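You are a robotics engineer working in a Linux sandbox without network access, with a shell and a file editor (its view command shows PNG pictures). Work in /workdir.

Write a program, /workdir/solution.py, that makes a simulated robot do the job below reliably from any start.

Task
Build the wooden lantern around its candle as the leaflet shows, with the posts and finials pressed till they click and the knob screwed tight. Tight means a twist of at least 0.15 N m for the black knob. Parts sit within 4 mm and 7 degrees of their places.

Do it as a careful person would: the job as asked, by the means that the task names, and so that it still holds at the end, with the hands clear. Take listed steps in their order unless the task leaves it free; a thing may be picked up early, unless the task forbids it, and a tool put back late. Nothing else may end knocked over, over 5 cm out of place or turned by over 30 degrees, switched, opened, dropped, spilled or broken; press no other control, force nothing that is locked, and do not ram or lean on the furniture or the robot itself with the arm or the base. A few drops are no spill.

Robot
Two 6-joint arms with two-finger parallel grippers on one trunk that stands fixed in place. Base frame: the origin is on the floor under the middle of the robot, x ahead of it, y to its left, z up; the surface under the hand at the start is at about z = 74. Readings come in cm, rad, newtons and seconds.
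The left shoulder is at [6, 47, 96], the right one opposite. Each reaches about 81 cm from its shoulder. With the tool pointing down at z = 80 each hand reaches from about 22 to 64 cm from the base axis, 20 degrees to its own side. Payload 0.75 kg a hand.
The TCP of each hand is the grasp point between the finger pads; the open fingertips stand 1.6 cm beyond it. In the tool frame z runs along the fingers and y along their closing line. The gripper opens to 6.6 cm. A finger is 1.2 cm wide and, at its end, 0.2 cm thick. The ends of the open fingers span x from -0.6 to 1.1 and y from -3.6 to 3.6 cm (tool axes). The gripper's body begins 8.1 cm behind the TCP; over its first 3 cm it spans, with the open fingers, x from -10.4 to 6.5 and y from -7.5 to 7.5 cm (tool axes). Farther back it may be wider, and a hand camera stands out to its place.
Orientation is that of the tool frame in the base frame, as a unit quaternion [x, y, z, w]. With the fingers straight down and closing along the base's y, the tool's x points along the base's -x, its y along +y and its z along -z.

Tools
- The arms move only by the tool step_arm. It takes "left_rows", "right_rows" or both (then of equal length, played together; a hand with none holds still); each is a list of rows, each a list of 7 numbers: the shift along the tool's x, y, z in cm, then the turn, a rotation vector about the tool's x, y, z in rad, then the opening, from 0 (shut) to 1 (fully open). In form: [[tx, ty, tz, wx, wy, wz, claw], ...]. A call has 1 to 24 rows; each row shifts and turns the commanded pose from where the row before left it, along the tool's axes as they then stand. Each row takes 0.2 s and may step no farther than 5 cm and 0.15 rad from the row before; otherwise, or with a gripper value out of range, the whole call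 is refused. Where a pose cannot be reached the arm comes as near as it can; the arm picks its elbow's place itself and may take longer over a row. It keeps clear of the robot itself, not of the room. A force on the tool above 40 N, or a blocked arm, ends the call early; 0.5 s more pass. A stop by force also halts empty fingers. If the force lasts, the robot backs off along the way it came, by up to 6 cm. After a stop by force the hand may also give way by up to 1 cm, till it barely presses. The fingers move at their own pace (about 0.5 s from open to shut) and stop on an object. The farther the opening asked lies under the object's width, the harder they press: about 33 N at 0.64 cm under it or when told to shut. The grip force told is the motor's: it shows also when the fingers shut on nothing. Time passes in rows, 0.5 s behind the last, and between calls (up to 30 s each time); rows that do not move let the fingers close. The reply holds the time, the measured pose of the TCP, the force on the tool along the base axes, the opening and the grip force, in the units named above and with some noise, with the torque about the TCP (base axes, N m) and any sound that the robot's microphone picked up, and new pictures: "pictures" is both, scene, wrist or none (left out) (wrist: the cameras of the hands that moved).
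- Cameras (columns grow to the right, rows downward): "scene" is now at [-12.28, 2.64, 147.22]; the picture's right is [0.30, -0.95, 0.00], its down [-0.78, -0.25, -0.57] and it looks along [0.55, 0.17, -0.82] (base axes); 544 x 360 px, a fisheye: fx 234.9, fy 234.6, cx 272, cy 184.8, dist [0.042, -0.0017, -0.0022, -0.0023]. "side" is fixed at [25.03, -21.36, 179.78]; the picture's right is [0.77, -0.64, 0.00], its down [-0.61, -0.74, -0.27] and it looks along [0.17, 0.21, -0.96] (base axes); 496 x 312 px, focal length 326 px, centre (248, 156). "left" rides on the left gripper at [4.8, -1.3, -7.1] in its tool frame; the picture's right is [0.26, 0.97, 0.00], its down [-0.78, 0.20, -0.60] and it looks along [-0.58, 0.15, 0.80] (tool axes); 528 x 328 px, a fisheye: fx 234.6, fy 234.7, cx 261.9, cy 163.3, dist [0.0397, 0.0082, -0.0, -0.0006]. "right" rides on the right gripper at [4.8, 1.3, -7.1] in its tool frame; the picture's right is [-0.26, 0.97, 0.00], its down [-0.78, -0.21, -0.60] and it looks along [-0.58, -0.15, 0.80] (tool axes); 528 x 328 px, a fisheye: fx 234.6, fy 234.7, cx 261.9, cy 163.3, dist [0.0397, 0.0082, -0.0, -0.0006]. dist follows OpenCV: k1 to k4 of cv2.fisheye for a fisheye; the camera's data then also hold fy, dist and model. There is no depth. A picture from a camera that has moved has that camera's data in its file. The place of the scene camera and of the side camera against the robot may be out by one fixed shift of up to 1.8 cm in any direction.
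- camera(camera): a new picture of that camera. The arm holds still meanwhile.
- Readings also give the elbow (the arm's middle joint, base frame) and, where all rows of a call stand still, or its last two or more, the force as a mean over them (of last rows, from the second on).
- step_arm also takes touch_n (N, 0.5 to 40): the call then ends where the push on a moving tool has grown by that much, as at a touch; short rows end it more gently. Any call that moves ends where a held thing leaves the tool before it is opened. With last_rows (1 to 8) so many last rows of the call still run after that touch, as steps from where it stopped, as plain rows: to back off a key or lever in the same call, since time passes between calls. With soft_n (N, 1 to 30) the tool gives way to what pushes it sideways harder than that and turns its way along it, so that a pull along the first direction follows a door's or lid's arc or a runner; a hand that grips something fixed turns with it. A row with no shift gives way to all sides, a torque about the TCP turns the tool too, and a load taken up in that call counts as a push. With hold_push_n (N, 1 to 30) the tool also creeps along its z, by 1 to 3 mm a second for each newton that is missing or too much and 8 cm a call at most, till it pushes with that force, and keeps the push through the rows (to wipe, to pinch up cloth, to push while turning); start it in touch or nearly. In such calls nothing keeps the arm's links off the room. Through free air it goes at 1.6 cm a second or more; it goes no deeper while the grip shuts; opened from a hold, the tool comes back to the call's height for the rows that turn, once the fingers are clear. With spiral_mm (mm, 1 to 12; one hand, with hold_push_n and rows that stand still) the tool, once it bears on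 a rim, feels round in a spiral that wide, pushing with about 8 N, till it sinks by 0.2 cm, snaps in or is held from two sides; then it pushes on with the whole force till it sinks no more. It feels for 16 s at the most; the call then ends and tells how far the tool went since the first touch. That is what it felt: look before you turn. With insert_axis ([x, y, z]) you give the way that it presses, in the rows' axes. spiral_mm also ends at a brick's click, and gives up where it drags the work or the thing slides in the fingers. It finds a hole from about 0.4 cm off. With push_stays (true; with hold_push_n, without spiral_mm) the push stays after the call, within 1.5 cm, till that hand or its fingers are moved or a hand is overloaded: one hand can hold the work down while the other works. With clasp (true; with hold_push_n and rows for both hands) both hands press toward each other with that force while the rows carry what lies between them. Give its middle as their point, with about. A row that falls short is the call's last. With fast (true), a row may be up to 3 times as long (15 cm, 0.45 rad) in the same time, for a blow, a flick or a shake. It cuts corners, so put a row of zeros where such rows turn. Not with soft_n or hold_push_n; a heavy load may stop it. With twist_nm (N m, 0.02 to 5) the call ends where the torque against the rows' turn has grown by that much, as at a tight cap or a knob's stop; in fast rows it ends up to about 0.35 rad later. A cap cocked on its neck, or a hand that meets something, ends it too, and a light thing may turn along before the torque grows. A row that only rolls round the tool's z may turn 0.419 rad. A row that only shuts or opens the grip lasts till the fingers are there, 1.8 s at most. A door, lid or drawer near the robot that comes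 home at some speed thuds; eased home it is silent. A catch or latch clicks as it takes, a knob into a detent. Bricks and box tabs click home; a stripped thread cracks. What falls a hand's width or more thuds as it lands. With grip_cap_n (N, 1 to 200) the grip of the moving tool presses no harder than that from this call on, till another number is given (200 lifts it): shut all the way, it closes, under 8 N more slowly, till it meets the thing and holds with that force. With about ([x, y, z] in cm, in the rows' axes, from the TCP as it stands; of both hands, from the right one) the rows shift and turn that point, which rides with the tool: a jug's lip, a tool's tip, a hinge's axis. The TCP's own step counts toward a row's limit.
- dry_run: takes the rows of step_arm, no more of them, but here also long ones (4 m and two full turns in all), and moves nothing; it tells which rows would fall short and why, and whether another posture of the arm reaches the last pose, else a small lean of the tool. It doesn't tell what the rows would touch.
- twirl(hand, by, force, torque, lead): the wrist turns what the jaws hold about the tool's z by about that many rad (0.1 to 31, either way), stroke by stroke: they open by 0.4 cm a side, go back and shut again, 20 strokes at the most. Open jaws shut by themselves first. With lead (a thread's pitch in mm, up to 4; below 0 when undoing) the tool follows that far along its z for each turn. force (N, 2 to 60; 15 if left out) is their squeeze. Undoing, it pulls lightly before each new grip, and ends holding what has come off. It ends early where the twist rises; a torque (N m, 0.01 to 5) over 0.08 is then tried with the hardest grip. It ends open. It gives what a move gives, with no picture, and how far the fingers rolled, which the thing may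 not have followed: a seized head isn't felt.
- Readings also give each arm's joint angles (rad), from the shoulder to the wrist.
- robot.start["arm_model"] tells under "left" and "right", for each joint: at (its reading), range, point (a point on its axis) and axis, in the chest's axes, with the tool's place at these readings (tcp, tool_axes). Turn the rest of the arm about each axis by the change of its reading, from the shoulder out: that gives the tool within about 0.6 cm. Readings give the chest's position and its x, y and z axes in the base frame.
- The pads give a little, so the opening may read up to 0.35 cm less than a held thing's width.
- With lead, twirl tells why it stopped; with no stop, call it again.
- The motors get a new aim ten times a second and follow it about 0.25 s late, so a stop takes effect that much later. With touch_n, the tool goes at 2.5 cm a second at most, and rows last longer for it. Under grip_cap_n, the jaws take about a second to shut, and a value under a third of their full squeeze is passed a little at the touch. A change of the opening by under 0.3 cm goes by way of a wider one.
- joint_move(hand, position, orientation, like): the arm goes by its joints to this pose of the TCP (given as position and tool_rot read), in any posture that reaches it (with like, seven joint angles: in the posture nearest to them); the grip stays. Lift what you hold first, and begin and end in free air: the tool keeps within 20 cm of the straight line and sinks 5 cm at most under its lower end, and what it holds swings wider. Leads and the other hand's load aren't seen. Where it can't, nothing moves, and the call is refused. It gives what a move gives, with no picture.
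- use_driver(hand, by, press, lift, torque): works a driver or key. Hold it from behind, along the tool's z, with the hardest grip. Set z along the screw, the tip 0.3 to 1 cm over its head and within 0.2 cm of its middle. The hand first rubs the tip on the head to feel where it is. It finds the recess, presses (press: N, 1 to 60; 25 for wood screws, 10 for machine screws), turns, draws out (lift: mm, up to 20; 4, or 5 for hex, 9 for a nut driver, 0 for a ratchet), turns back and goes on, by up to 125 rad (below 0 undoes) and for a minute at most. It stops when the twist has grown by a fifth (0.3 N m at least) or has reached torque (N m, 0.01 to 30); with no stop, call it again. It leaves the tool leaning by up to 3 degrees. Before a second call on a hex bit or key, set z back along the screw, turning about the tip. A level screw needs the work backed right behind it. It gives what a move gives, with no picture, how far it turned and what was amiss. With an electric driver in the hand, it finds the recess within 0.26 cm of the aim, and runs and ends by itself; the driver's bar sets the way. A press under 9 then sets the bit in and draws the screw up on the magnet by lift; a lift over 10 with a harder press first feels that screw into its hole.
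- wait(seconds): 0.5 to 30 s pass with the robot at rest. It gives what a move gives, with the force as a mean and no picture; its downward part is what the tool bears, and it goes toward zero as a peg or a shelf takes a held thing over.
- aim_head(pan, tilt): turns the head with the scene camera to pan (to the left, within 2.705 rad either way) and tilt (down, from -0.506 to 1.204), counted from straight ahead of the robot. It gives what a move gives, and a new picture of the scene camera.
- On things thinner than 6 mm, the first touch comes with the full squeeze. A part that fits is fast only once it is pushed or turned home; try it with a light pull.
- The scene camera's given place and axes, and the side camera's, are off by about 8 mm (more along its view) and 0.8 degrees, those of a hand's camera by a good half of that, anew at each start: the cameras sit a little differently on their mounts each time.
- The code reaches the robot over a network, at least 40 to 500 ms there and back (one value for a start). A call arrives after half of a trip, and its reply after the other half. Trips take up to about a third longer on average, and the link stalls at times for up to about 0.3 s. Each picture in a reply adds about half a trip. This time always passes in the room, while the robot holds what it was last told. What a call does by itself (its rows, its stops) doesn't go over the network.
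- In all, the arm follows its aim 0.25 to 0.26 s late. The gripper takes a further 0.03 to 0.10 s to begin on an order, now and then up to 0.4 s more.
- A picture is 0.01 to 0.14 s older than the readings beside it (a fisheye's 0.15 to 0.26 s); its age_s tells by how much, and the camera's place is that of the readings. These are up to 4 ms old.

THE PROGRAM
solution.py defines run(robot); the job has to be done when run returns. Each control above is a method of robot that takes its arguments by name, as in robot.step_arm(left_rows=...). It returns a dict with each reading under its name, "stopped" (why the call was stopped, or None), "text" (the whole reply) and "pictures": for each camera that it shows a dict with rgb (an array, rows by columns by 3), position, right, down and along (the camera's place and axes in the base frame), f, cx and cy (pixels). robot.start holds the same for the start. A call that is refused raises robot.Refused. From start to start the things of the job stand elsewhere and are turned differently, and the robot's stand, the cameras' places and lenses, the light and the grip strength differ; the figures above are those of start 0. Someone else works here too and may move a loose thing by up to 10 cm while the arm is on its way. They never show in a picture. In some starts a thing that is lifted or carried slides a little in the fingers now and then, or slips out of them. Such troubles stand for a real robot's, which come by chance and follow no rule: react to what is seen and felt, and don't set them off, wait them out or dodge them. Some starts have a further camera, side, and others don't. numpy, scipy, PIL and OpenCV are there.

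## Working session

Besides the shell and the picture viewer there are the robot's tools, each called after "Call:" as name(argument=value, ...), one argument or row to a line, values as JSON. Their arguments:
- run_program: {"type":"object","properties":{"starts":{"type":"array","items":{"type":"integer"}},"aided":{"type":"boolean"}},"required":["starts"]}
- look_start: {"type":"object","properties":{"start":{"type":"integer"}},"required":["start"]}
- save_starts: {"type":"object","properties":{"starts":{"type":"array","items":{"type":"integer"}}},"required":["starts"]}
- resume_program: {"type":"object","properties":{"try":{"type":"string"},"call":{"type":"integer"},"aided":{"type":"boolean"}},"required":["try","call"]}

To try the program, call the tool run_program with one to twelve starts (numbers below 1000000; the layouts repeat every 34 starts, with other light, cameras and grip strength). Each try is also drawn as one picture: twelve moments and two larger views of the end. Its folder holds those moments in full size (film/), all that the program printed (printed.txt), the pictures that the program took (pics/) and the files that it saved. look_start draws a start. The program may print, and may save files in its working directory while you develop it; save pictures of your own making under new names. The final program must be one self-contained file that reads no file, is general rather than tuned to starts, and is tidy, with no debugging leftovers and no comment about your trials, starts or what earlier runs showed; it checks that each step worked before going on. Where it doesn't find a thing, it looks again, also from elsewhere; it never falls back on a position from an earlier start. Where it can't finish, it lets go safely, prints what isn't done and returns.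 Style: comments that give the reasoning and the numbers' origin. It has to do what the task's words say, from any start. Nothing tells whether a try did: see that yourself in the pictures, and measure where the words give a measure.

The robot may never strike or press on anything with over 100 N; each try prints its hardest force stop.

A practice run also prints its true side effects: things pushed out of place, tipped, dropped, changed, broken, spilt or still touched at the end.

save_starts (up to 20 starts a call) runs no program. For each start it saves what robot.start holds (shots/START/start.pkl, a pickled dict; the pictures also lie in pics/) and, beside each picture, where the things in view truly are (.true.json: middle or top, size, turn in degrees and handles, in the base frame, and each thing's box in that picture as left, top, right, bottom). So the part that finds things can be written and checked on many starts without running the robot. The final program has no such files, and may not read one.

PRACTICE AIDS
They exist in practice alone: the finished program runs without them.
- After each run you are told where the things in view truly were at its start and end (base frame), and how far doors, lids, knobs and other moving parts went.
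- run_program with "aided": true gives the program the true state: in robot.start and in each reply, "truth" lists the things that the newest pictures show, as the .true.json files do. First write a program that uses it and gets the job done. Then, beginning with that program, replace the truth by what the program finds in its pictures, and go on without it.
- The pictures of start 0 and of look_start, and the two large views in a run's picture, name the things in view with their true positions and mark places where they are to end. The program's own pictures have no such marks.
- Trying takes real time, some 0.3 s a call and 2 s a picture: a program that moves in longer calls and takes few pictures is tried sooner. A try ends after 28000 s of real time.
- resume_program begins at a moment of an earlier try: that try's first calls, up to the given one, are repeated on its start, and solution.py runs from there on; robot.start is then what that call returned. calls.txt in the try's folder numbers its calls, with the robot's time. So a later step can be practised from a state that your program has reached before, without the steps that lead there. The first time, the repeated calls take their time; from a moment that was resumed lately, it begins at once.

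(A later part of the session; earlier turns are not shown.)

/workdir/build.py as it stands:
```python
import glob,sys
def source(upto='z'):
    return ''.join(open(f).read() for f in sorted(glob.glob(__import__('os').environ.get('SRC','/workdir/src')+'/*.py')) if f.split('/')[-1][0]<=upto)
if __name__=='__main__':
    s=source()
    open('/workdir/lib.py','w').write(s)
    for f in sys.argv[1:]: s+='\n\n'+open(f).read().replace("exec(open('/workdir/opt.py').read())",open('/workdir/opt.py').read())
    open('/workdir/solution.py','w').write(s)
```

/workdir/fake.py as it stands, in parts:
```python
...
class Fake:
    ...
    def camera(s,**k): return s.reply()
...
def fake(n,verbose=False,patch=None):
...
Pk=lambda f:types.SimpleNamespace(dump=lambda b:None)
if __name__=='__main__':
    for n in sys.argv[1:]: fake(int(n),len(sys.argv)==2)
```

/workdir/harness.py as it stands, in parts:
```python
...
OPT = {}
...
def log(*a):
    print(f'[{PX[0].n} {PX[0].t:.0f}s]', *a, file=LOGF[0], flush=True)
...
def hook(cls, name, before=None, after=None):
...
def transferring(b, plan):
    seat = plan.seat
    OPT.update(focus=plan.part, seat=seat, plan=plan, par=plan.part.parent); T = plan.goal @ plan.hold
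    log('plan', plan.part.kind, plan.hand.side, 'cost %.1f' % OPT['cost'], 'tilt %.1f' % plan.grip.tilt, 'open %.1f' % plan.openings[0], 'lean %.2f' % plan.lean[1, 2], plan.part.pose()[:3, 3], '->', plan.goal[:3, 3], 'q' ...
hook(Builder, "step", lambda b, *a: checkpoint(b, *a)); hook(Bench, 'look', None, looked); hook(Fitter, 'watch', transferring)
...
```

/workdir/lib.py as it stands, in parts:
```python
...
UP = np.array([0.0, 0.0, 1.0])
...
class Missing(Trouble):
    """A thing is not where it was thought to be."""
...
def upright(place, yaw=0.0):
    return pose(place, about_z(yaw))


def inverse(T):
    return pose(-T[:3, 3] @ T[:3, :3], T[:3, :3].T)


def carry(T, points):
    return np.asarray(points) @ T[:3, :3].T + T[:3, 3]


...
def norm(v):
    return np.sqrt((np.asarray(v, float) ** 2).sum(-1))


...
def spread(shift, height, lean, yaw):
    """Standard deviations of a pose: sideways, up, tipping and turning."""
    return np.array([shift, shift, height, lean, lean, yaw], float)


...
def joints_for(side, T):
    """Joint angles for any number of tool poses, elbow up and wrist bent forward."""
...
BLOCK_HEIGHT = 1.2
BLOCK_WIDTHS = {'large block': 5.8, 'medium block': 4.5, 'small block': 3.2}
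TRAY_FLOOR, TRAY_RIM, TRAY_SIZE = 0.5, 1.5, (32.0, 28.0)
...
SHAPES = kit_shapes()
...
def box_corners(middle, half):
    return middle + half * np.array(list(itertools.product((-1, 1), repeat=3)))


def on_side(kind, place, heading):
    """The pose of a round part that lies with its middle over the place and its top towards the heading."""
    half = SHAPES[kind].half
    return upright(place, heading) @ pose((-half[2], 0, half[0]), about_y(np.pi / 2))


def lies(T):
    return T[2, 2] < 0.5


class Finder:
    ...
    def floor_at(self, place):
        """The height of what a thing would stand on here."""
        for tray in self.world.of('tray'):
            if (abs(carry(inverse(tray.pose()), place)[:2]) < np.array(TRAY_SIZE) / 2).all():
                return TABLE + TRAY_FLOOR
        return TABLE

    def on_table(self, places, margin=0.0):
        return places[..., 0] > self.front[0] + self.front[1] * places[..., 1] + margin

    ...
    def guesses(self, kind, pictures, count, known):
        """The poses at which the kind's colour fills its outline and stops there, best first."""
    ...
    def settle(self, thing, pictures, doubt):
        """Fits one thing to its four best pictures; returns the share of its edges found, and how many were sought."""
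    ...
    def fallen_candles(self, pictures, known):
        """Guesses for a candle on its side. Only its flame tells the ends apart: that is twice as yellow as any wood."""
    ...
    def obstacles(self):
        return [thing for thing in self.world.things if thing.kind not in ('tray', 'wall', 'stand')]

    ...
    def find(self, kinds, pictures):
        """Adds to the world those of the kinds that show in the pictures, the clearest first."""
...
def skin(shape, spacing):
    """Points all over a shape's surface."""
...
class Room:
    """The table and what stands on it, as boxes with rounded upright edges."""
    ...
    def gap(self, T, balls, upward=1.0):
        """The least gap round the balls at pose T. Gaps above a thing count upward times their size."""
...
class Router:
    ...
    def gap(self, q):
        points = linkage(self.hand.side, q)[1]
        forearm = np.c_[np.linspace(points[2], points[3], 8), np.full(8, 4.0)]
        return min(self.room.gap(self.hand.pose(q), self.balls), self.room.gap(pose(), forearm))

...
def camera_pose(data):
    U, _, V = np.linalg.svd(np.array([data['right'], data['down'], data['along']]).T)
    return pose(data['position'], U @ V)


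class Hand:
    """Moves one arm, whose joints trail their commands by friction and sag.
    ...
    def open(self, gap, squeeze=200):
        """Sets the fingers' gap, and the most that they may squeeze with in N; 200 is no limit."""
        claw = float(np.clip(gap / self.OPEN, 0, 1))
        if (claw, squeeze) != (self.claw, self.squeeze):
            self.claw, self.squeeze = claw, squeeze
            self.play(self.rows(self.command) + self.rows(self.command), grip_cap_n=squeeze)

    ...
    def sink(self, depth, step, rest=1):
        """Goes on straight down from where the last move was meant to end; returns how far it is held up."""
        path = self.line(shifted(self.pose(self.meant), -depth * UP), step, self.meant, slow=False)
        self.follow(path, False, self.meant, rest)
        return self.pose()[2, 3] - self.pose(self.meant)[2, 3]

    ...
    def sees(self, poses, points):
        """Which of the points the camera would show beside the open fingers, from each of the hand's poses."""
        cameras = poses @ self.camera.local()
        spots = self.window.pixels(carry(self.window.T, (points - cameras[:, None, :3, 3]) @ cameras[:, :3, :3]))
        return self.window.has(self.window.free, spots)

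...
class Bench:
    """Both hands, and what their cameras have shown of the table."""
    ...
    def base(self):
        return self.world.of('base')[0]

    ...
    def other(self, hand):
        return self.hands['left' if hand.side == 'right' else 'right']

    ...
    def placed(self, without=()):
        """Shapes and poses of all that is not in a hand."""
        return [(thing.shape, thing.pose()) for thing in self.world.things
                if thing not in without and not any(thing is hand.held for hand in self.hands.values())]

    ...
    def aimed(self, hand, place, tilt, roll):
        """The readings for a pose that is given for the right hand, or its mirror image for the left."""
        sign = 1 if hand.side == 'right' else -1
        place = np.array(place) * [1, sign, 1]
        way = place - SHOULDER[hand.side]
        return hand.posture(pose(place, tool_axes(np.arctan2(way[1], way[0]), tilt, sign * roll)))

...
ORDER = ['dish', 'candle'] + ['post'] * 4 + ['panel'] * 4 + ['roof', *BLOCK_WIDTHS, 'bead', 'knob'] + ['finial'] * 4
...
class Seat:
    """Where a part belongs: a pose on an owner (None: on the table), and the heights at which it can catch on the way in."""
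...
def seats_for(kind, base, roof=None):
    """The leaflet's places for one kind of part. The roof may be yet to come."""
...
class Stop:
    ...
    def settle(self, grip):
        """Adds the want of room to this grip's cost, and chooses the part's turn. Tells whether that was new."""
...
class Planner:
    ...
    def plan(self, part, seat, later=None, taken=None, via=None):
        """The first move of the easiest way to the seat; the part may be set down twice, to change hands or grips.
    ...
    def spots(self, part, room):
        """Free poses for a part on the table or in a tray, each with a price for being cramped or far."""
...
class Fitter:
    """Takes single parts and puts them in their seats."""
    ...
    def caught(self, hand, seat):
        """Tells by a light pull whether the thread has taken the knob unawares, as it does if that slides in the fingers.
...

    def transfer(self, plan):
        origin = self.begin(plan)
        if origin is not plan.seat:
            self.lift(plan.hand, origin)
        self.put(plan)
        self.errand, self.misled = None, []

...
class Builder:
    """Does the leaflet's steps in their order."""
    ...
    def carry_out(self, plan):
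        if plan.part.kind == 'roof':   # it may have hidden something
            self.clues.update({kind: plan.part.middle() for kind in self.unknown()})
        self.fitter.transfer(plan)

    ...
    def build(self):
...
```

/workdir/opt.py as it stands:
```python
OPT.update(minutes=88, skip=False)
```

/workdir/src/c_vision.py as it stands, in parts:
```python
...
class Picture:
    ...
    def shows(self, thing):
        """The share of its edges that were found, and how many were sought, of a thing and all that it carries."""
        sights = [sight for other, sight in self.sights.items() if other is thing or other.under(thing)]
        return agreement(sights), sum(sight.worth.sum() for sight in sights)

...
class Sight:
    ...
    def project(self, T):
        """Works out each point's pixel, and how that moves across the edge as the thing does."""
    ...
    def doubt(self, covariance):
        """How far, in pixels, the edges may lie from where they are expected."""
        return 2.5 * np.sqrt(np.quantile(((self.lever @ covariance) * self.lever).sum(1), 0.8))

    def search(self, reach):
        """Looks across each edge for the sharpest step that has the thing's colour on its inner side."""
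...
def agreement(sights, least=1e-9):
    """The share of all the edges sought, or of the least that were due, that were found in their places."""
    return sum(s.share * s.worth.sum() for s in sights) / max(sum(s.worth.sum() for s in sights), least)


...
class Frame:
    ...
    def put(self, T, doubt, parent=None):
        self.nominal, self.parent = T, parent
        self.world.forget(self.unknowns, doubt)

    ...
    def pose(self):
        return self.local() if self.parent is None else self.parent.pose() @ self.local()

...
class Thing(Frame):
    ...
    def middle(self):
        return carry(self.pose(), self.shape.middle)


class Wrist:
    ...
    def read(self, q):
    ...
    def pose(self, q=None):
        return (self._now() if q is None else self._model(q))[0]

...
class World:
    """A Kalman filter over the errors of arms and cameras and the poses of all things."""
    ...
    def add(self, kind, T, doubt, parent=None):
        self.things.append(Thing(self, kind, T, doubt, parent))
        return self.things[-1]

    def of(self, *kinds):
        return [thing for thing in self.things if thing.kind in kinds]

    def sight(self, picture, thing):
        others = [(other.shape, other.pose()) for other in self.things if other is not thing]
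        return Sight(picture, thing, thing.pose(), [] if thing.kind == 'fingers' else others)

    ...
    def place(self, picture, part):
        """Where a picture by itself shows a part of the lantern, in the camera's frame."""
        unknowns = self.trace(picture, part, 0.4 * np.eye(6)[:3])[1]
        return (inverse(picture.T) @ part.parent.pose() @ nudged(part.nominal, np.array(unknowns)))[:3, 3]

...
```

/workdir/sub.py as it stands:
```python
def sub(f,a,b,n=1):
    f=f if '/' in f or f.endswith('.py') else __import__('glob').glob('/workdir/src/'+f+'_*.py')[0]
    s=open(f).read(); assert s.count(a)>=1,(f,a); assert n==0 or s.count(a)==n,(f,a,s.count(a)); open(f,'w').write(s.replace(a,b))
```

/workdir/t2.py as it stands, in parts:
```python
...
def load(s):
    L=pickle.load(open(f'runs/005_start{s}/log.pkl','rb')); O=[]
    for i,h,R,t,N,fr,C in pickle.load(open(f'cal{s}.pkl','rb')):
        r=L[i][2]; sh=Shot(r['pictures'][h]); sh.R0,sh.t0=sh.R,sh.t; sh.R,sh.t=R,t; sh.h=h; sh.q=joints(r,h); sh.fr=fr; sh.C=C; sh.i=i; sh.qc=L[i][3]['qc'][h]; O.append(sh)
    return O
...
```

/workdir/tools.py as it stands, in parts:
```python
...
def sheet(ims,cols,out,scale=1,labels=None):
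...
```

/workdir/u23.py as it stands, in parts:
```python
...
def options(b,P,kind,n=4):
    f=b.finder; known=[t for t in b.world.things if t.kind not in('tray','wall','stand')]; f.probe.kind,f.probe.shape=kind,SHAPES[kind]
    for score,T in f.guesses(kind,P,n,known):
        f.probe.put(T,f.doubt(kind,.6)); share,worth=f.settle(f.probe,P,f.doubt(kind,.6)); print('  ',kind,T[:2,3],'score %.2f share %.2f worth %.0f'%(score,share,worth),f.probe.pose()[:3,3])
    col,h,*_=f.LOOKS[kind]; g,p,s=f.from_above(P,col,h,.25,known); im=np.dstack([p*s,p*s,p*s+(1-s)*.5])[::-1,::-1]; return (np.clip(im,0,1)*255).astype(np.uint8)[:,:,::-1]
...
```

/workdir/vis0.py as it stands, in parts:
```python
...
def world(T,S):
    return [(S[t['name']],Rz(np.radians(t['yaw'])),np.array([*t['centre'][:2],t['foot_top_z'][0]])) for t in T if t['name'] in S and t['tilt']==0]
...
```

```bash
cd /workdir; export OMP_NUM_THREADS=1 OPENBLAS_NUM_THREADS=1; cat > u91.py <<'E'
# roof viewpoints in dry runs
import sys; a=sys.argv[1:]; sys.argv=sys.argv[:1]
exec(open('fake.py').read().replace("__name__=='__main__'","0"))
def after(r,f,plan):
    if plan.seat.kind=='roof' and plan.seat.owner is not None:
        b=f.bench; w=b.other(plan.hand)
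        for k in range(3):
            eye=w.camera.pose()[:3,3]; pts=carry(b.base.pose(),box_corners(5.5*UP,np.array([6.4,6.4,3]))); top=carry(plan.goal,box_corners(1.5*UP,np.array([6.5,6.5,.7])))
            d=eye-plan.goal[:3,3]; print('   roof view',w.side,'dist %.0f slope %.2f az %.1f'%(norm(d),np.arcsin(d[2]/norm(d)),np.arctan2(d[1],d[0])),w.sees(w.pose()[None],pts).astype(int),w.sees(w.pose()[None],top).astype(int))
            f.misled.append(eye); W(f,plan)
        raise KeyError('enough')
W=Fitter.watch
hook(Fitter,'watch',None,after)
for n in a: fake(int(n))
E
(python u91.py 17 15 13 14 16 | cut -c1-150) > /tmp/o1 & (python u91.py 18 19 4 27 28 | cut -c1-150) > /tmp/o2; wait; cat /tmp/o1 /tmp/o2
```

```text
   roof view left dist 24 slope 0.39 az -2.7 [[1 1 1 1 1 1 1 1]] [[1 1 1 1 1 1 0 0]]
   roof view left dist 28 slope 0.45 az 2.8 [[1 1 1 1 1 1 1 1]] [[0 0 1 1 1 1 1 1]]
   roof view left dist 25 slope 0.19 az 0.9 [[1 1 0 1 1 1 1 1]] [[1 1 1 1 1 1 1 1]]
17 FAILED ['roof'] KeyError('enough') site [36.  6.] t 714 cpu 21 pics 118 moves 18 hard: roo:r:6.1 bea:l:5.8 fin:r:10.8
   roof view left dist 24 slope 0.39 az -3.1 [[1 1 1 1 1 1 1 1]] [[1 1 1 1 1 1 0 0]]
   roof view left dist 28 slope 0.53 az 2.2 [[1 1 1 1 1 1 1 1]] [[1 1 1 1 1 1 1 1]]
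   roof view left dist 25 slope 0.19 az 0.8 [[1 1 0 1 1 1 1 1]] [[1 1 1 1 1 1 1 1]]
15 FAILED ['roof'] KeyError('enough') site [36.  1.] t 691 cpu 20 pics 118 moves 18 hard: fin:l:5.9 fin:r:5.3 lar:r:7.8 can:r:3.8
   roof view left dist 24 slope 0.38 az -2.9 [[1 1 0 1 1 1 1 1]] [[1 1 1 1 0 0 1 1]]
   roof view left dist 24 slope 0.31 az 2.7 [[0 1 1 1 1 1 1 1]] [[0 0 1 1 1 1 1 1]]
   roof view left dist 25 slope 0.19 az 1.0 [[1 1 0 1 1 1 1 1]] [[1 1 1 1 1 1 1 1]]
13 FAILED ['roof'] KeyError('enough') site [30.  0.] t 680 cpu 25 pics 112 moves 17 hard: bea:r:5.0 sma:r:6.7 bas:r:2.7
   roof view left dist 28 slope 0.53 az 2.7 [[1 1 1 1 1 1 1 1]] [[0 0 1 1 1 1 1 1]]
   roof view left dist 25 slope 0.20 az 0.8 [[1 1 0 1 1 1 1 1]] [[1 1 1 1 1 1 1 1]]
   roof view left dist 24 slope 0.38 az 2.0 [[1 1 1 1 1 1 1 1]] [[0 0 1 1 1 1 1 1]]
14 FAILED ['roof'] KeyError('enough') site [31.  3.] t 709 cpu 19 pics 122 moves 19 hard: kno:l:5.7 fin:l:5.7 med:r:6.4 bas:r:4.8
   roof view left dist 28 slope 0.45 az 2.8 [[1 1 1 1 1 1 1 1]] [[1 1 0 0 1 1 1 1]]
   roof view left dist 24 slope 0.38 az -2.7 [[1 1 1 1 1 1 1 1]] [[1 1 1 1 0 0 1 1]]
   roof view left dist 25 slope 0.19 az 0.9 [[1 1 0 1 1 1 1 1]] [[1 1 1 1 1 1 1 1]]
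16 FAILED ['roof'] KeyError('enough') site [36.  5.] t 658 cpu 19 pics 112 moves 17 hard: kno:l:5.5 fin:l:8.2
   roof view left dist 24 slope 0.38 az -2.8 [[1 1 1 1 1 1 1 1]] [[0 0 1 1 1 1 1 1]]
   roof view left dist 28 slope 0.54 az 2.4 [[1 1 1 1 1 1 1 1]] [[1 1 1 0 1 1 1 1]]
   roof view left dist 25 slope 0.19 az 1.1 [[1 1 0 1 1 1 1 1]] [[1 1 1 1 1 1 1 1]]
18 FAILED ['roof'] KeyError('enough') site [30.  4.] t 672 cpu 18 pics 110 moves 17 hard: kno:l:4.7 bas:l:4.9
   roof view left dist 28 slope 0.45 az 2.7 [[1 1 1 1 1 1 1 1]] [[0 0 1 1 1 1 1 1]]
   roof view left dist 24 slope 0.38 az -2.8 [[1 1 1 1 1 1 1 1]] [[1 1 1 1 1 1 0 0]]
   roof view left dist 25 slope 0.20 az 0.8 [[1 1 0 1 1 1 1 1]] [[1 1 1 1 1 1 1 1]]
19 FAILED ['roof'] KeyError('enough') site [35.  0.] t 675 cpu 16 pics 112 moves 17 hard: fin:l:6.1 med:r:8.2
   roof view left dist 24 slope 0.31 az -2.9 [[0 1 1 1 1 1 1 1]] [[0 0 1 1 1 1 1 1]]
   roof view left dist 28 slope 0.41 az 2.6 [[0 1 1 1 1 1 1 1]] [[1 1 1 1 1 1 1 1]]
   roof view left dist 25 slope 0.19 az 1.1 [[1 1 0 1 1 1 1 1]] [[1 1 1 1 1 1 1 1]]
4 FAILED ['roof'] KeyError('enough') site [40. -6.] t 686 cpu 21 pics 118 moves 18 hard: lar:r:7.7 sma:r:7.3 kno:r:10.8 pos:r:6.2 pos:l:4.2 pan:l:8.1 
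   roof view left dist 24 slope 0.38 az -3.0 [[1 1 1 1 1 1 1 1]] [[1 1 1 1 1 1 0 0]]
   roof view left dist 28 slope 0.45 az 2.5 [[1 1 1 1 1 1 1 1]] [[0 0 1 1 1 1 1 1]]
   roof view left dist 25 slope 0.19 az 0.9 [[1 1 0 1 1 1 1 1]] [[1 1 1 1 1 1 1 1]]
27 FAILED ['roof'] KeyError('enough') site [36.  8.] t 708 cpu 29 pics 118 moves 18 hard: kno:l:7.5 fin:r:9.5 lar:l:8.6
   roof view left dist 24 slope 0.51 az 2.4 [[0 1 1 1 1 1 1 1]] [[1 1 1 1 0 0 1 1]]
   roof view left dist 28 slope 0.54 az -3.0 [[1 1 1 1 1 1 1 1]] [[1 1 1 1 1 0 1 1]]
   roof view left dist 25 slope 0.12 az 1.8 [[1 1 1 1 1 1 1 1]] [[1 1 0 0 1 1 1 1]]
28 FAILED ['roof'] KeyError('enough') site [41. 13.] t 604 cpu 17 pics 112 moves 17 hard: fin:l:6.0 kno:l:5.8 bas:l:2.8 dis:r:3.1 pan:l:2.6 roo:r:2.7 
```

```bash
cd /workdir; export OMP_NUM_THREADS=1 OPENBLAS_NUM_THREADS=1; cat > u92.py <<'E'
# dry runs with a lying candle
import sys; a=sys.argv[1:]; sys.argv=sys.argv[:1]
exec(open('fake.py').read().replace("__name__=='__main__'","0"))
S=Builder.step
def step(b,name):
    if name=='post': b.todo[1:]=[]; return
    if name=='candle' and not OPT.get('laid'):
        c=b.world.of('candle')[0]; OPT['laid']=1; rng=np.random.default_rng(OPT['seed']); room=Room(b.bench.placed([c]))
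        while True:
            p=np.array([rng.uniform(28,62),rng.uniform(-50,5),0]); p[2]=b.bench.finder.floor_at(p); h=rng.uniform(-3.14,3.14); T=on_side('candle',p,h)
            if Room([(c.shape,T)]).gap(pose(),np.pad(np.vstack([carry(U,skin(s,1.)) for s,U in b.bench.placed([c]) if s.radius<25]),((0,0),(0,1))))>-.02 and b.bench.finder.on_table(p,3): break
        c.put(T,np.zeros(6)); print('  at',p,'%.1f'%h,end=' ')
    S(b,name)
Builder.step=step
hook(Fitter,'transfer',lambda f,p: OPT.get('laid') and print('|',p.hand.side,'%.1f'%p.grip.tilt,'cost %.1f'%OPT['cost'],end=' '))
for n in a:
    OPT.update(laid=0,seed=int(n)); fake(int(n)%34)
E
(python u92.py 12 46 80 13 47 14 48 16| sed 's/site.*//') > /tmp/o1 & (python u92.py 18 52 19 53 27 61 28 62 | sed 's/site.*//') > /tmp/o2; wait; cat /tmp/o1 /tmp/o2
```

```text
Still running in the background as job /tmp/bash_jobs.1000/4ec7adc7e836 (pid 3598).
```

```bash
cd /workdir; export OMP_NUM_THREADS=1 OPENBLAS_NUM_THREADS=1; cat > off.py <<'E'
import build,json,glob,pickle,sys,os,time
exec(build.source())
from PIL import Image
from tools import sheet
np.set_printoptions(precision=2,suppress=True,linewidth=200)
ST=pickle.load(open('/workdir/shots/0/start.pkl','rb'))
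def data(d,n):
    f=glob.glob(f'runs/{d}/pics/{n:03d}_*.png')[0]; D=json.load(open(f[:-4]+'.json')); D['rgb']=np.array(Image.open(f).convert('RGB')); D['side']=f.split('_')[-1][:-4]; return D
class Rob:
    start=ST
    class Refused(Exception): pass
    def camera(s,camera): return dict(text='',pictures={camera:s.D})
def bench(n):
    b=Bench(Rob()); things,front=pickle.load(open(f'/workdir/layouts/{n}.pkl','rb')); made=[]
    for kind,T,par in things: made.append(b.world.add(kind,T,np.zeros(6) if kind in('wall','stand') else spread(.3,.02,.002,.01 if kind in('tray','rack','sticks') else .05),None if par is None else made[par]))
    b.finder.front=front; return b
def look(b,d,n,gap=6.6,tries=8):
    D=data(d,n); h=b.hands[D['side']]; h.robot.D=D; h.gap=gap
    h.wrist.read(joints_for(h.side,camera_pose(D)@inverse(h.camera.nominal)))
    p=b.look(h,tries); p.rgb=D['rgb']; p.n=n; return p
def draw(p,things,sc=1.4):
    im=cv2.resize(p.rgb,None,fx=sc,fy=sc)
    for t in things:
        s=t.world.sight(p,t)
        if s.count:
            s.project(t.pose())
            for u,v in s.spots: cv2.circle(im,(int((u+.5)*sc),int((v+.5)*sc)),1,(255,0,0),-1)
    return im
def nums(d): return sorted(int(os.path.basename(f).split('_')[0]) for f in glob.glob(f'runs/{d}/pics/*.png') if 'left' in f or 'right' in f)
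E
cat > u93.py <<'E'
exec(open('off.py').read())
d='028_start114'; b=bench(12)
for h in b.hands.values(): h.wrist.q=b.aimed(h,(30,-50,108),0,0)
N=[n for n in nums(d) if n>0]
P=[look(b,d,n) for n in N[:16]]; print([round(agreement(p.sights.values()),2) for p in P])
c=b.world.of('candle')[0]; b.world.things.remove(c)
t=time.time(); print('standing: fallen guesses',[(s,T[:3,3]) for s,T in b.finder.fallen_candles(P,b.finder.obstacles())],time.time()-t)
for k,p,y in(('base',(35.6,6.8,74),174),('large block',(43,-19.5,74.5),154),('bead',(31.6,19,74),0),('dish',(35.5,6.7,76),0)): b.world.of(k)[0].put(upright(p,np.radians(y)),spread(.1,.02,.002,.02))
P=[look(b,d,n) for n in(264,268,271,274)]; print([round(agreement(p.sights.values()),2) for p in P])
for sel in([0],[1],[2],[3],[1,2],[1,2,3]):
    f=b.finder.find(['candle'],[P[k] for k in sel]); print(sel,[(t.middle(),t.pose()[:3,2]) for t in f])
    if sel==[1,2,3]: sheet([draw(p,f) for p in P],2,'v/a.png',1,[p.n for p in P])
    for t in f: b.world.things.remove(t)
E
python u93.py
```

```text
[np.float64(0.88), np.float64(0.87), np.float64(0.79), np.float64(0.87), np.float64(0.93), np.float64(0.91), np.float64(0.8), np.float64(0.78), np.float64(0.92), np.float64(0.82), np.float64(0.8), np.float64(0.91), np.float64(0.89), np.float64(0.86), np.float64(0.87), np.float64(0.86)]Traceback (most recent call last):
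  File "/workdir/u93.py", line 7, in <module>
    t=time.time(); print('standing: fallen guesses',[(s,T[:3,3]) for s,T in b.finder.fallen_candles(P,b.finder.obstacles())],time.time()-t)
                                                                            ~~~~~~~~~~~~~~~~~~~~~~~^^^^^^^^^^^^^^^^^^^^^^^^
  File "<string>", line 1057, in fallen_candles
  File "<string>", line 1018, in settle
  File "<string>", line 690, in middle
AttributeError: 'NoneType' object has no attribute 'middle'
```

```bash
kill -- -$(cat /tmp/bash_jobs.1000/4ec7adc7e836/pid); pkill -f u92.py; cd /workdir; export OMP_NUM_THREADS=1 OPENBLAS_NUM_THREADS=1; 
sed -i 's/if Room(\[(c.shape,T)\]).*: break/if room.gap(shifted(T,.1*UP),np.pad(skin(c.shape,1.),((0,0),(0,1))))>0 and b.bench.finder.on_table(p,3): break/' u92.py
sed -i "s/^t=time.time(); print/b.finder.probe.kind,b.finder.probe.shape='candle',SHAPES['candle']; t=time.time(); print/" u93.py
(timeout 100 python -u u92.py 12 46 80 13 47 14 48 16| sed 's/site.*//') > /tmp/o1 & timeout 100 python u93.py; wait; cat /tmp/o1
```

```text
[np.float64(0.88), np.float64(0.87), np.float64(0.79), np.float64(0.87), np.float64(0.93), np.float64(0.91), np.float64(0.8), np.float64(0.78), np.float64(0.92), np.float64(0.82), np.float64(0.8), np.float64(0.91), np.float64(0.89), np.float64(0.86), np.float64(0.87), np.float64(0.86)]
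standing: fallen guesses [(0.22549882531166077, array([ 47.56, -30.48,  76.69]))] 0.7988953590393066
[np.float64(0.81), np.float64(0.81), np.float64(0.74), np.float64(0.92)]
[0] []
[1] []
[2] [(array([ 47.05, -23.38,  76.67]), array([ 0.23,  0.97, -0.  ]))]
[3] []
[1, 2] [(array([ 47.08, -23.37,  76.69]), array([0.24, 0.97, 0.  ]))]
[1, 2, 3] [(array([ 47.11, -23.37,  76.7 ]), array([0.24, 0.97, 0.  ]))]
  at [ 50.8  -43.67  74.  ] 2.5 | right -0.8 cost 3.5 The lantern is built.
12 ok 
  at [ 58.79 -45.75  74.  ] -1.4 | right 1.2 cost 3.3 The lantern is built.
12 ok 
  at [ 53.04 -48.99  74.  ] -2.9 | right 1.2 cost 3.8 The lantern is built.
12 ok 
  at [57.4  -2.96 74.  ] 2.0 | left -0.9 cost 5.3 The lantern is built.
13 ok 
  at [53.22 -8.55 74.  ] -0.2 Trouble: no hand can bring the candle to its place
Trouble: no hand can bring the candle to its place
Trouble: no hand can bring the candle to its place
Trouble: no hand can bring the candle to its place
Trouble: no hand can bring the candle to its place
Trouble: no hand can bring the candle to its place
Not done: candle, post, post, post, post, panel, panel, panel, panel, roof, large block, medium block, small block, bead, knob, finial, finial, finial, finial
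13 NOT DONE candle 
  at [47.46 -8.95 74.  ] -2.7 | right 1.0 cost 2.9 The lantern is built.
14 ok 
  at [ 33.21 -36.2   74.5 ] -0.9 | right 0.8 cost 3.4 The lantern is built.
14 ok 
```

View /workdir/v/a.png

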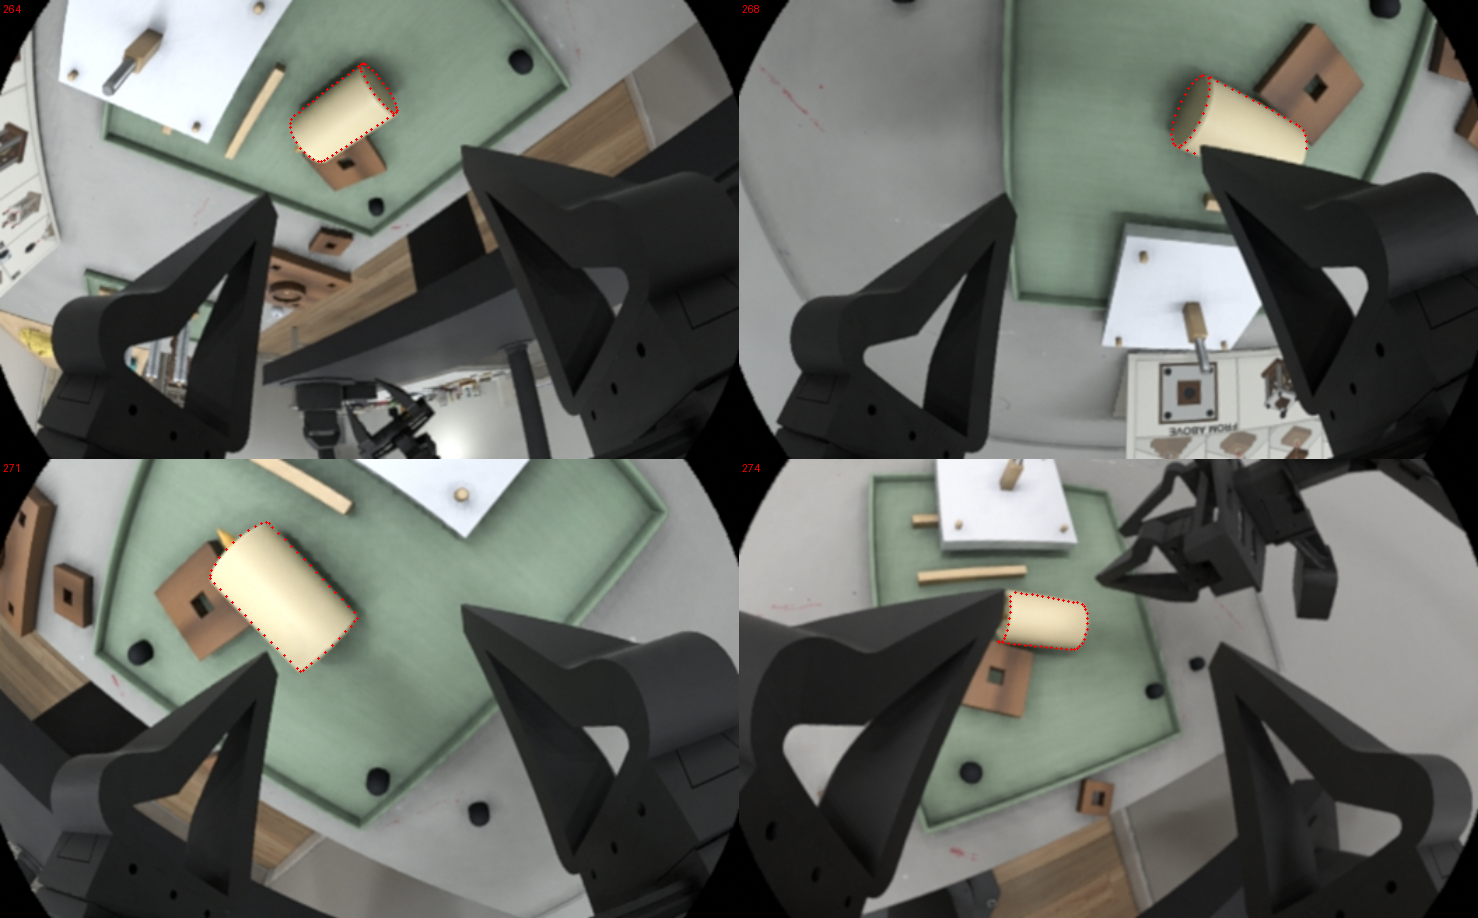

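```bash
cd /workdir; export OMP_NUM_THREADS=1 OPENBLAS_NUM_THREADS=1; cat > u94.py <<'E'
exec(open('off.py').read())
for d in sorted(glob.glob('runs/028_*')):
    d=d[5:]; b=bench(int(d[9:])%34)
    for h in b.hands.values(): h.wrist.q=b.aimed(h,(30,-50,108),0,0)
    N=[n for n in nums(d) if n>0]
    P=[look(b,d,n,tries=4) for n in N[:8]+N[8:16]]
    for c in b.world.of('candle'): b.world.things.remove(c)
    f=b.finder; f.probe.kind,f.probe.shape='candle',SHAPES['candle']; out=[]
    for score,T in f.guesses('candle',P,1,f.obstacles())+f.fallen_candles(P,f.obstacles()):
        f.probe.put(T,f.doubt('candle',.6)); share,worth=f.settle(f.probe,P,f.doubt('candle',.6)); out.append('%s score %.2f merit %.2f'%('lying' if lies(T) else 'standing',score,share*worth/(worth+4)+.5*score))
    print(d,out,flush=True)
E
cat > u95.py <<'E'
exec(open('off.py').read())
d='028_start163'; b=bench(163%34); w=b.world
for h in b.hands.values(): h.wrist.q=b.aimed(h,(30,-50,108),0,0)
N=[n for n in nums(d) if n>0]
P=[look(b,d,n) for n in N[:16]]
w.things=[t for t in w.things if t.kind not in ORDER]
b.base.put(upright((36.6,7.5,74),np.radians(157)),spread(.3,.02,.002,.03))
roof=None
for kind in ['dish','candle','post','panel','roof',*BLOCK_WIDTHS,'bead']:
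    for s in seats_for(kind,b.base,roof):
        t=w.add(kind,s.T,spread(.04,.01,.004,.02),s.owner); roof=t if kind=='roof' else roof
for n in(708,709): print(n,agreement(look(b,d,n).sights.values()))
h=b.hands['left']; last=None
for n in(728,731,734,737,740,744,747,750,754,757,760,764,768,771):
    q=h.q; t=time.time(); p=look(b,d,n,gap=2.9,tries=2); pl=w.place(p,roof)
    if last is not None: print(n,'share %.2f'%p.shows(roof)[0],'hand moved',(h.pose()-h.pose(q))[:3,3],'roof in picture %.2f'%norm(pl-last),'%.1fs'%(time.time()-t))
    last=pl
E
timeout 200 python u94.py > /tmp/o1 & timeout 150 python u95.py; wait; cat /tmp/o1
```

```text
708 0.8001898728733703
709 0.9036030683814043
731 share 0.58 hand moved [-0.06 -0.03 -0.78] roof in picture 0.74 5.6s
734 share 0.55 hand moved [ 0.09 -0.04 -0.44] roof in picture 0.46 5.3s
737 share 0.55 hand moved [-0.07  0.04  0.03] roof in picture 0.18 5.3s
740 share 0.57 hand moved [-0.32 -0.08  0.72] roof in picture 0.12 5.3s
744 share 0.58 hand moved [-0.2   0.04  0.03] roof in picture 0.03 5.4s
747 share 0.60 hand moved [-0.17  0.05  0.02] roof in picture 0.02 5.4s
750 share 0.56 hand moved [-0.12  0.04  0.14] roof in picture 0.03 5.8s
754 share 0.56 hand moved [-0.03  0.17 -0.03] roof in picture 0.01 5.5s
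757 share 0.54 hand moved [-0.14  0.14  0.23] roof in picture 0.01 5.6s
760 share 0.51 hand moved [-0.03  0.24  0.26] roof in picture 0.02 5.7s
764 share 0.53 hand moved [-0.1   0.06  0.3 ] roof in picture 0.00 5.6s
768 share 0.53 hand moved [0.02 0.05 0.19] roof in picture 0.01 5.8s
771 share 0.50 hand moved [-0.14  0.19  0.36] roof in picture 0.01 5.9s
028_start114 ['standing score 0.41 merit 1.07', 'lying score 0.23 merit 0.43']
028_start115 ['standing score 0.40 merit 1.08']
028_start116 ['standing score 0.44 merit 1.10']
028_start117 ['standing score 0.42 merit 0.88']
028_start118 ['standing score 0.37 merit 1.06', 'lying score 0.47 merit 0.45']
028_start119 ['standing score 0.43 merit 1.06']
028_start120 ['standing score 0.36 merit 1.10']
028_start121 ['standing score 0.47 merit 1.17']
028_start140 ['standing score 0.48 merit 1.15']
028_start141 ['standing score 0.43 merit 1.16']
028_start163 ['standing score 0.57 merit 1.19']
028_start164 ['standing score 0.40 merit 1.14']
```

```bash
cd /workdir; for f in runs/027*/log.txt; do awk '/===== knob/{p=1} /roll/{p=0} p&&/hover/{n++} END{printf "%d ", n}' $f; done; echo; cat > u96.py <<'E'
import glob,re,numpy as np,collections
R=collections.defaultdict(list)
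for f in glob.glob('runs/02[67]*/log.txt'):
    last=None
    for l in open(f):
        if ' plan ' in l: kind=l.split()[3]
        m=re.search(r'hover!? (\d+) miss (-?\d+),(-?\d+),(-?\d+)/\S+ aim (-?\d+),(-?\d+)',l)
        if m:
            n,x,y,z,a,b=map(int,m.groups())
            if n: R[kind=='panel',last].append(np.hypot(x-a,y-b))
            last='hover'
        elif 'wiggle' in l: last='wiggle'
        elif 'sink -' in l: last='up'
        elif 'sink' in l: last='sink'
for k,v in R.items(): print(k,len(v),np.median(v).round(1),np.mean(v).round(1))
E
python u96.py
```

```text
1 1 1 2 1 1 4 2 2 1 2 1 
(False, 'hover') 640 8.2 9.4
(False, 'sink') 199 8.6 9.8
(True, 'hover') 199 8.9 10.1
(True, 'wiggle') 48 11.5 13.8
```

```bash
cd /workdir; python - <<'E'
from sub import sub
sub('f','''        self.way = self.way if tries else np.where(down < 0, -1.0, 1.0)
''','''        self.way = self.downwards = self.downwards if tries else np.where(down < 0, -1.0, 1.0)
''')
sub('f','''        self.way, self.learnt = np.zeros(6), np.zeros((6, 2))   # for each joint: more sag, more play
''','''        self.way = self.downwards = np.zeros(6)   # each joint's last direction, and the one towards the seat at hand
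        self.learnt = np.zeros((6, 2))   # for each joint: more sag, more play
''')
sub('i','''            if tries and tries % 3 == 0 and self.caught(hand, seat):''','''            if tries and self.caught(hand, seat):''')
sub('i','''        The roof then comes along, by half the length of its pins at most, and stays put in the hand's picture.
''','''        The roof then comes along, half way up the posts' pins, and stays put in the hand's picture.
''')
sub('i','''        hand.sink(0.45, 0.25)
        return risen > 0.2 and norm(after - before) < 0.4 * risen
''','''        if risen < 0.2 or norm(after - before) > 0.4 * risen:
            return False
        hand.sink(0.45, 0.25)
        return True
''')
E
for d in runs/028*; do echo $d $(stat -c %y $d/pics/000_left.png | cut -c12-19) $(stat -c %y $d/film.png | cut -c12-19); done; for f in runs/027*/log.txt; do tail -1 $f; done; ls exp
```

```text
runs/028_start114 00:00:00 00:00:00
runs/028_start115 00:00:00 00:00:00
runs/028_start116 00:00:00 00:00:00
runs/028_start117 00:00:00 00:00:00
runs/028_start118 00:00:00 00:00:00
runs/028_start119 00:00:00 00:00:00
runs/028_start120 00:00:00 00:00:00
runs/028_start121 00:00:00 00:00:00
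runs/028_start140 00:00:00 00:00:00
runs/028_start141 00:00:00 00:00:00
runs/028_start163 00:00:00 00:00:00
runs/028_start164 00:00:00 00:00:00
[982 2210s] ===== end cpu 280 min 57
[954 2170s] ===== end cpu 243 min 54
[922 2159s] ===== end cpu 290 min 56
[1076 2081s] ===== end cpu 265 min 56
[940 2103s] ===== end cpu 292 min 56
[994 1916s] ===== end cpu 287 min 54
[1049 2023s] ===== end cpu 281 min 54
[1002 1854s] ===== end cpu 252 min 51
[955 1838s] ===== end cpu 274 min 51
[931 1836s] ===== end cpu 264 min 53
[942 1851s] ===== end cpu 245 min 52
[1034 2312s] ===== end cpu 290 min 58
base0.py
base1.py
opt_full.py
opt_squeeze.py
t_drag.py
t_survey.py
```

```bash
cd /workdir; export OMP_NUM_THREADS=1 OPENBLAS_NUM_THREADS=1; cp opt.py exp/opt_plain.py; cat > opt.py <<'E'
OPT.update(minutes=42, skip=False, steps=18)
_add = Builder.add
def _add2(b, kind):
    if kind == 'candle' and not OPT.get('laid') and b.world.of('candle'):
        OPT['laid'] = 1; c = b.world.of('candle')[0]; room = Room(b.bench.placed([c]))
        rng = np.random.default_rng(int(abs(c.pose()[0, 3]) * 100))
        for _, T in sorted(b.planner.spots(c, room), key=lambda o: o[0] + abs(o[1][0, 3] - 45) / 8)[:8]:
            seat = Seat('candle', None, on_side('candle', T[:3, 3], rng.uniform(1.2, 5.1)))
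            try: plan = b.planner.plan(c, seat)
            except Trouble: continue
            if plan.seat is seat:
                b.carry_out(plan); raise Missing(c)
    _add(b, kind)
Builder.add = _add2
_hover, _aside, _place = Hand.hover, Seat.aside, World.place
def _hover2(h, T, n):
    r = _hover(h, T, n)
    if h.held and h.held.kind == 'knob' and n < 2:
        if n == 1: h.sink(0.8, 0.15); h.sink(-0.65, 0.15)
        OPT['bias'] = 0.3
    return r
Hand.hover = _hover2
Seat.aside = lambda s, p, aim=0: _aside(s, p, aim) + OPT.get('bias', 0)
hook(Fitter, 'caught', lambda *a: OPT.update(bias=0), lambda r, f, h, s: s.screwed and log('CAUGHT', r))
hook(World, 'place', None, lambda r, *a: log('place', r))
E
cat > u97.py <<'E'
import sys; sys.argv=sys.argv[:1]
exec(open('fake.py').read().replace("__name__=='__main__'","0"))
World.place=lambda *a: np.zeros(3)
exec(open('/workdir/opt.py').read()); Builder.catch_up=lambda b:None
fake(17,True)
E
timeout 150 python u97.py; grep -E "candle|CAUGHT" /tmp/fake17.txt | cut -c1-150; python build.py harness.py
```

```text
Trouble: the candle is not where it was
The lantern is built.
17 ok site [36.  6.] t 1416 cpu 51 pics 248 moves 26 hard: roo:r:6.1 bea:l:5.8 fin:r:10.8 can:r:2.6 kno:l:5.9 fin:l:4.9 fin:r:5.6 fin:r:2.8
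[74 177s] plan candle right cost 2.1 tilt 1.0 open 5.8 lean 0.00 [ 35.77 -21.99  74.51] -> [ 43.94 -28.    76.69] q [ 0.9   1.32 -0.55  1.77  2.62] [ 
[89 213s] left candle miss -1,-1,0/0,0,0
[89 213s]  X  new Missing('the candle is not where it was') < step _add2
[89 213s] plan candle right cost 2.6 tilt -0.7 open 5.8 lean 0.00 [ 43.93 -28.01  76.69] -> [35.99  6.02 76.75] q [ 0.6   2.1  -1.3   0.91  2.58] [0.9
[105 253s] left candle miss 0,0,0/0,0,0
[430 1043s] CAUGHT True
```

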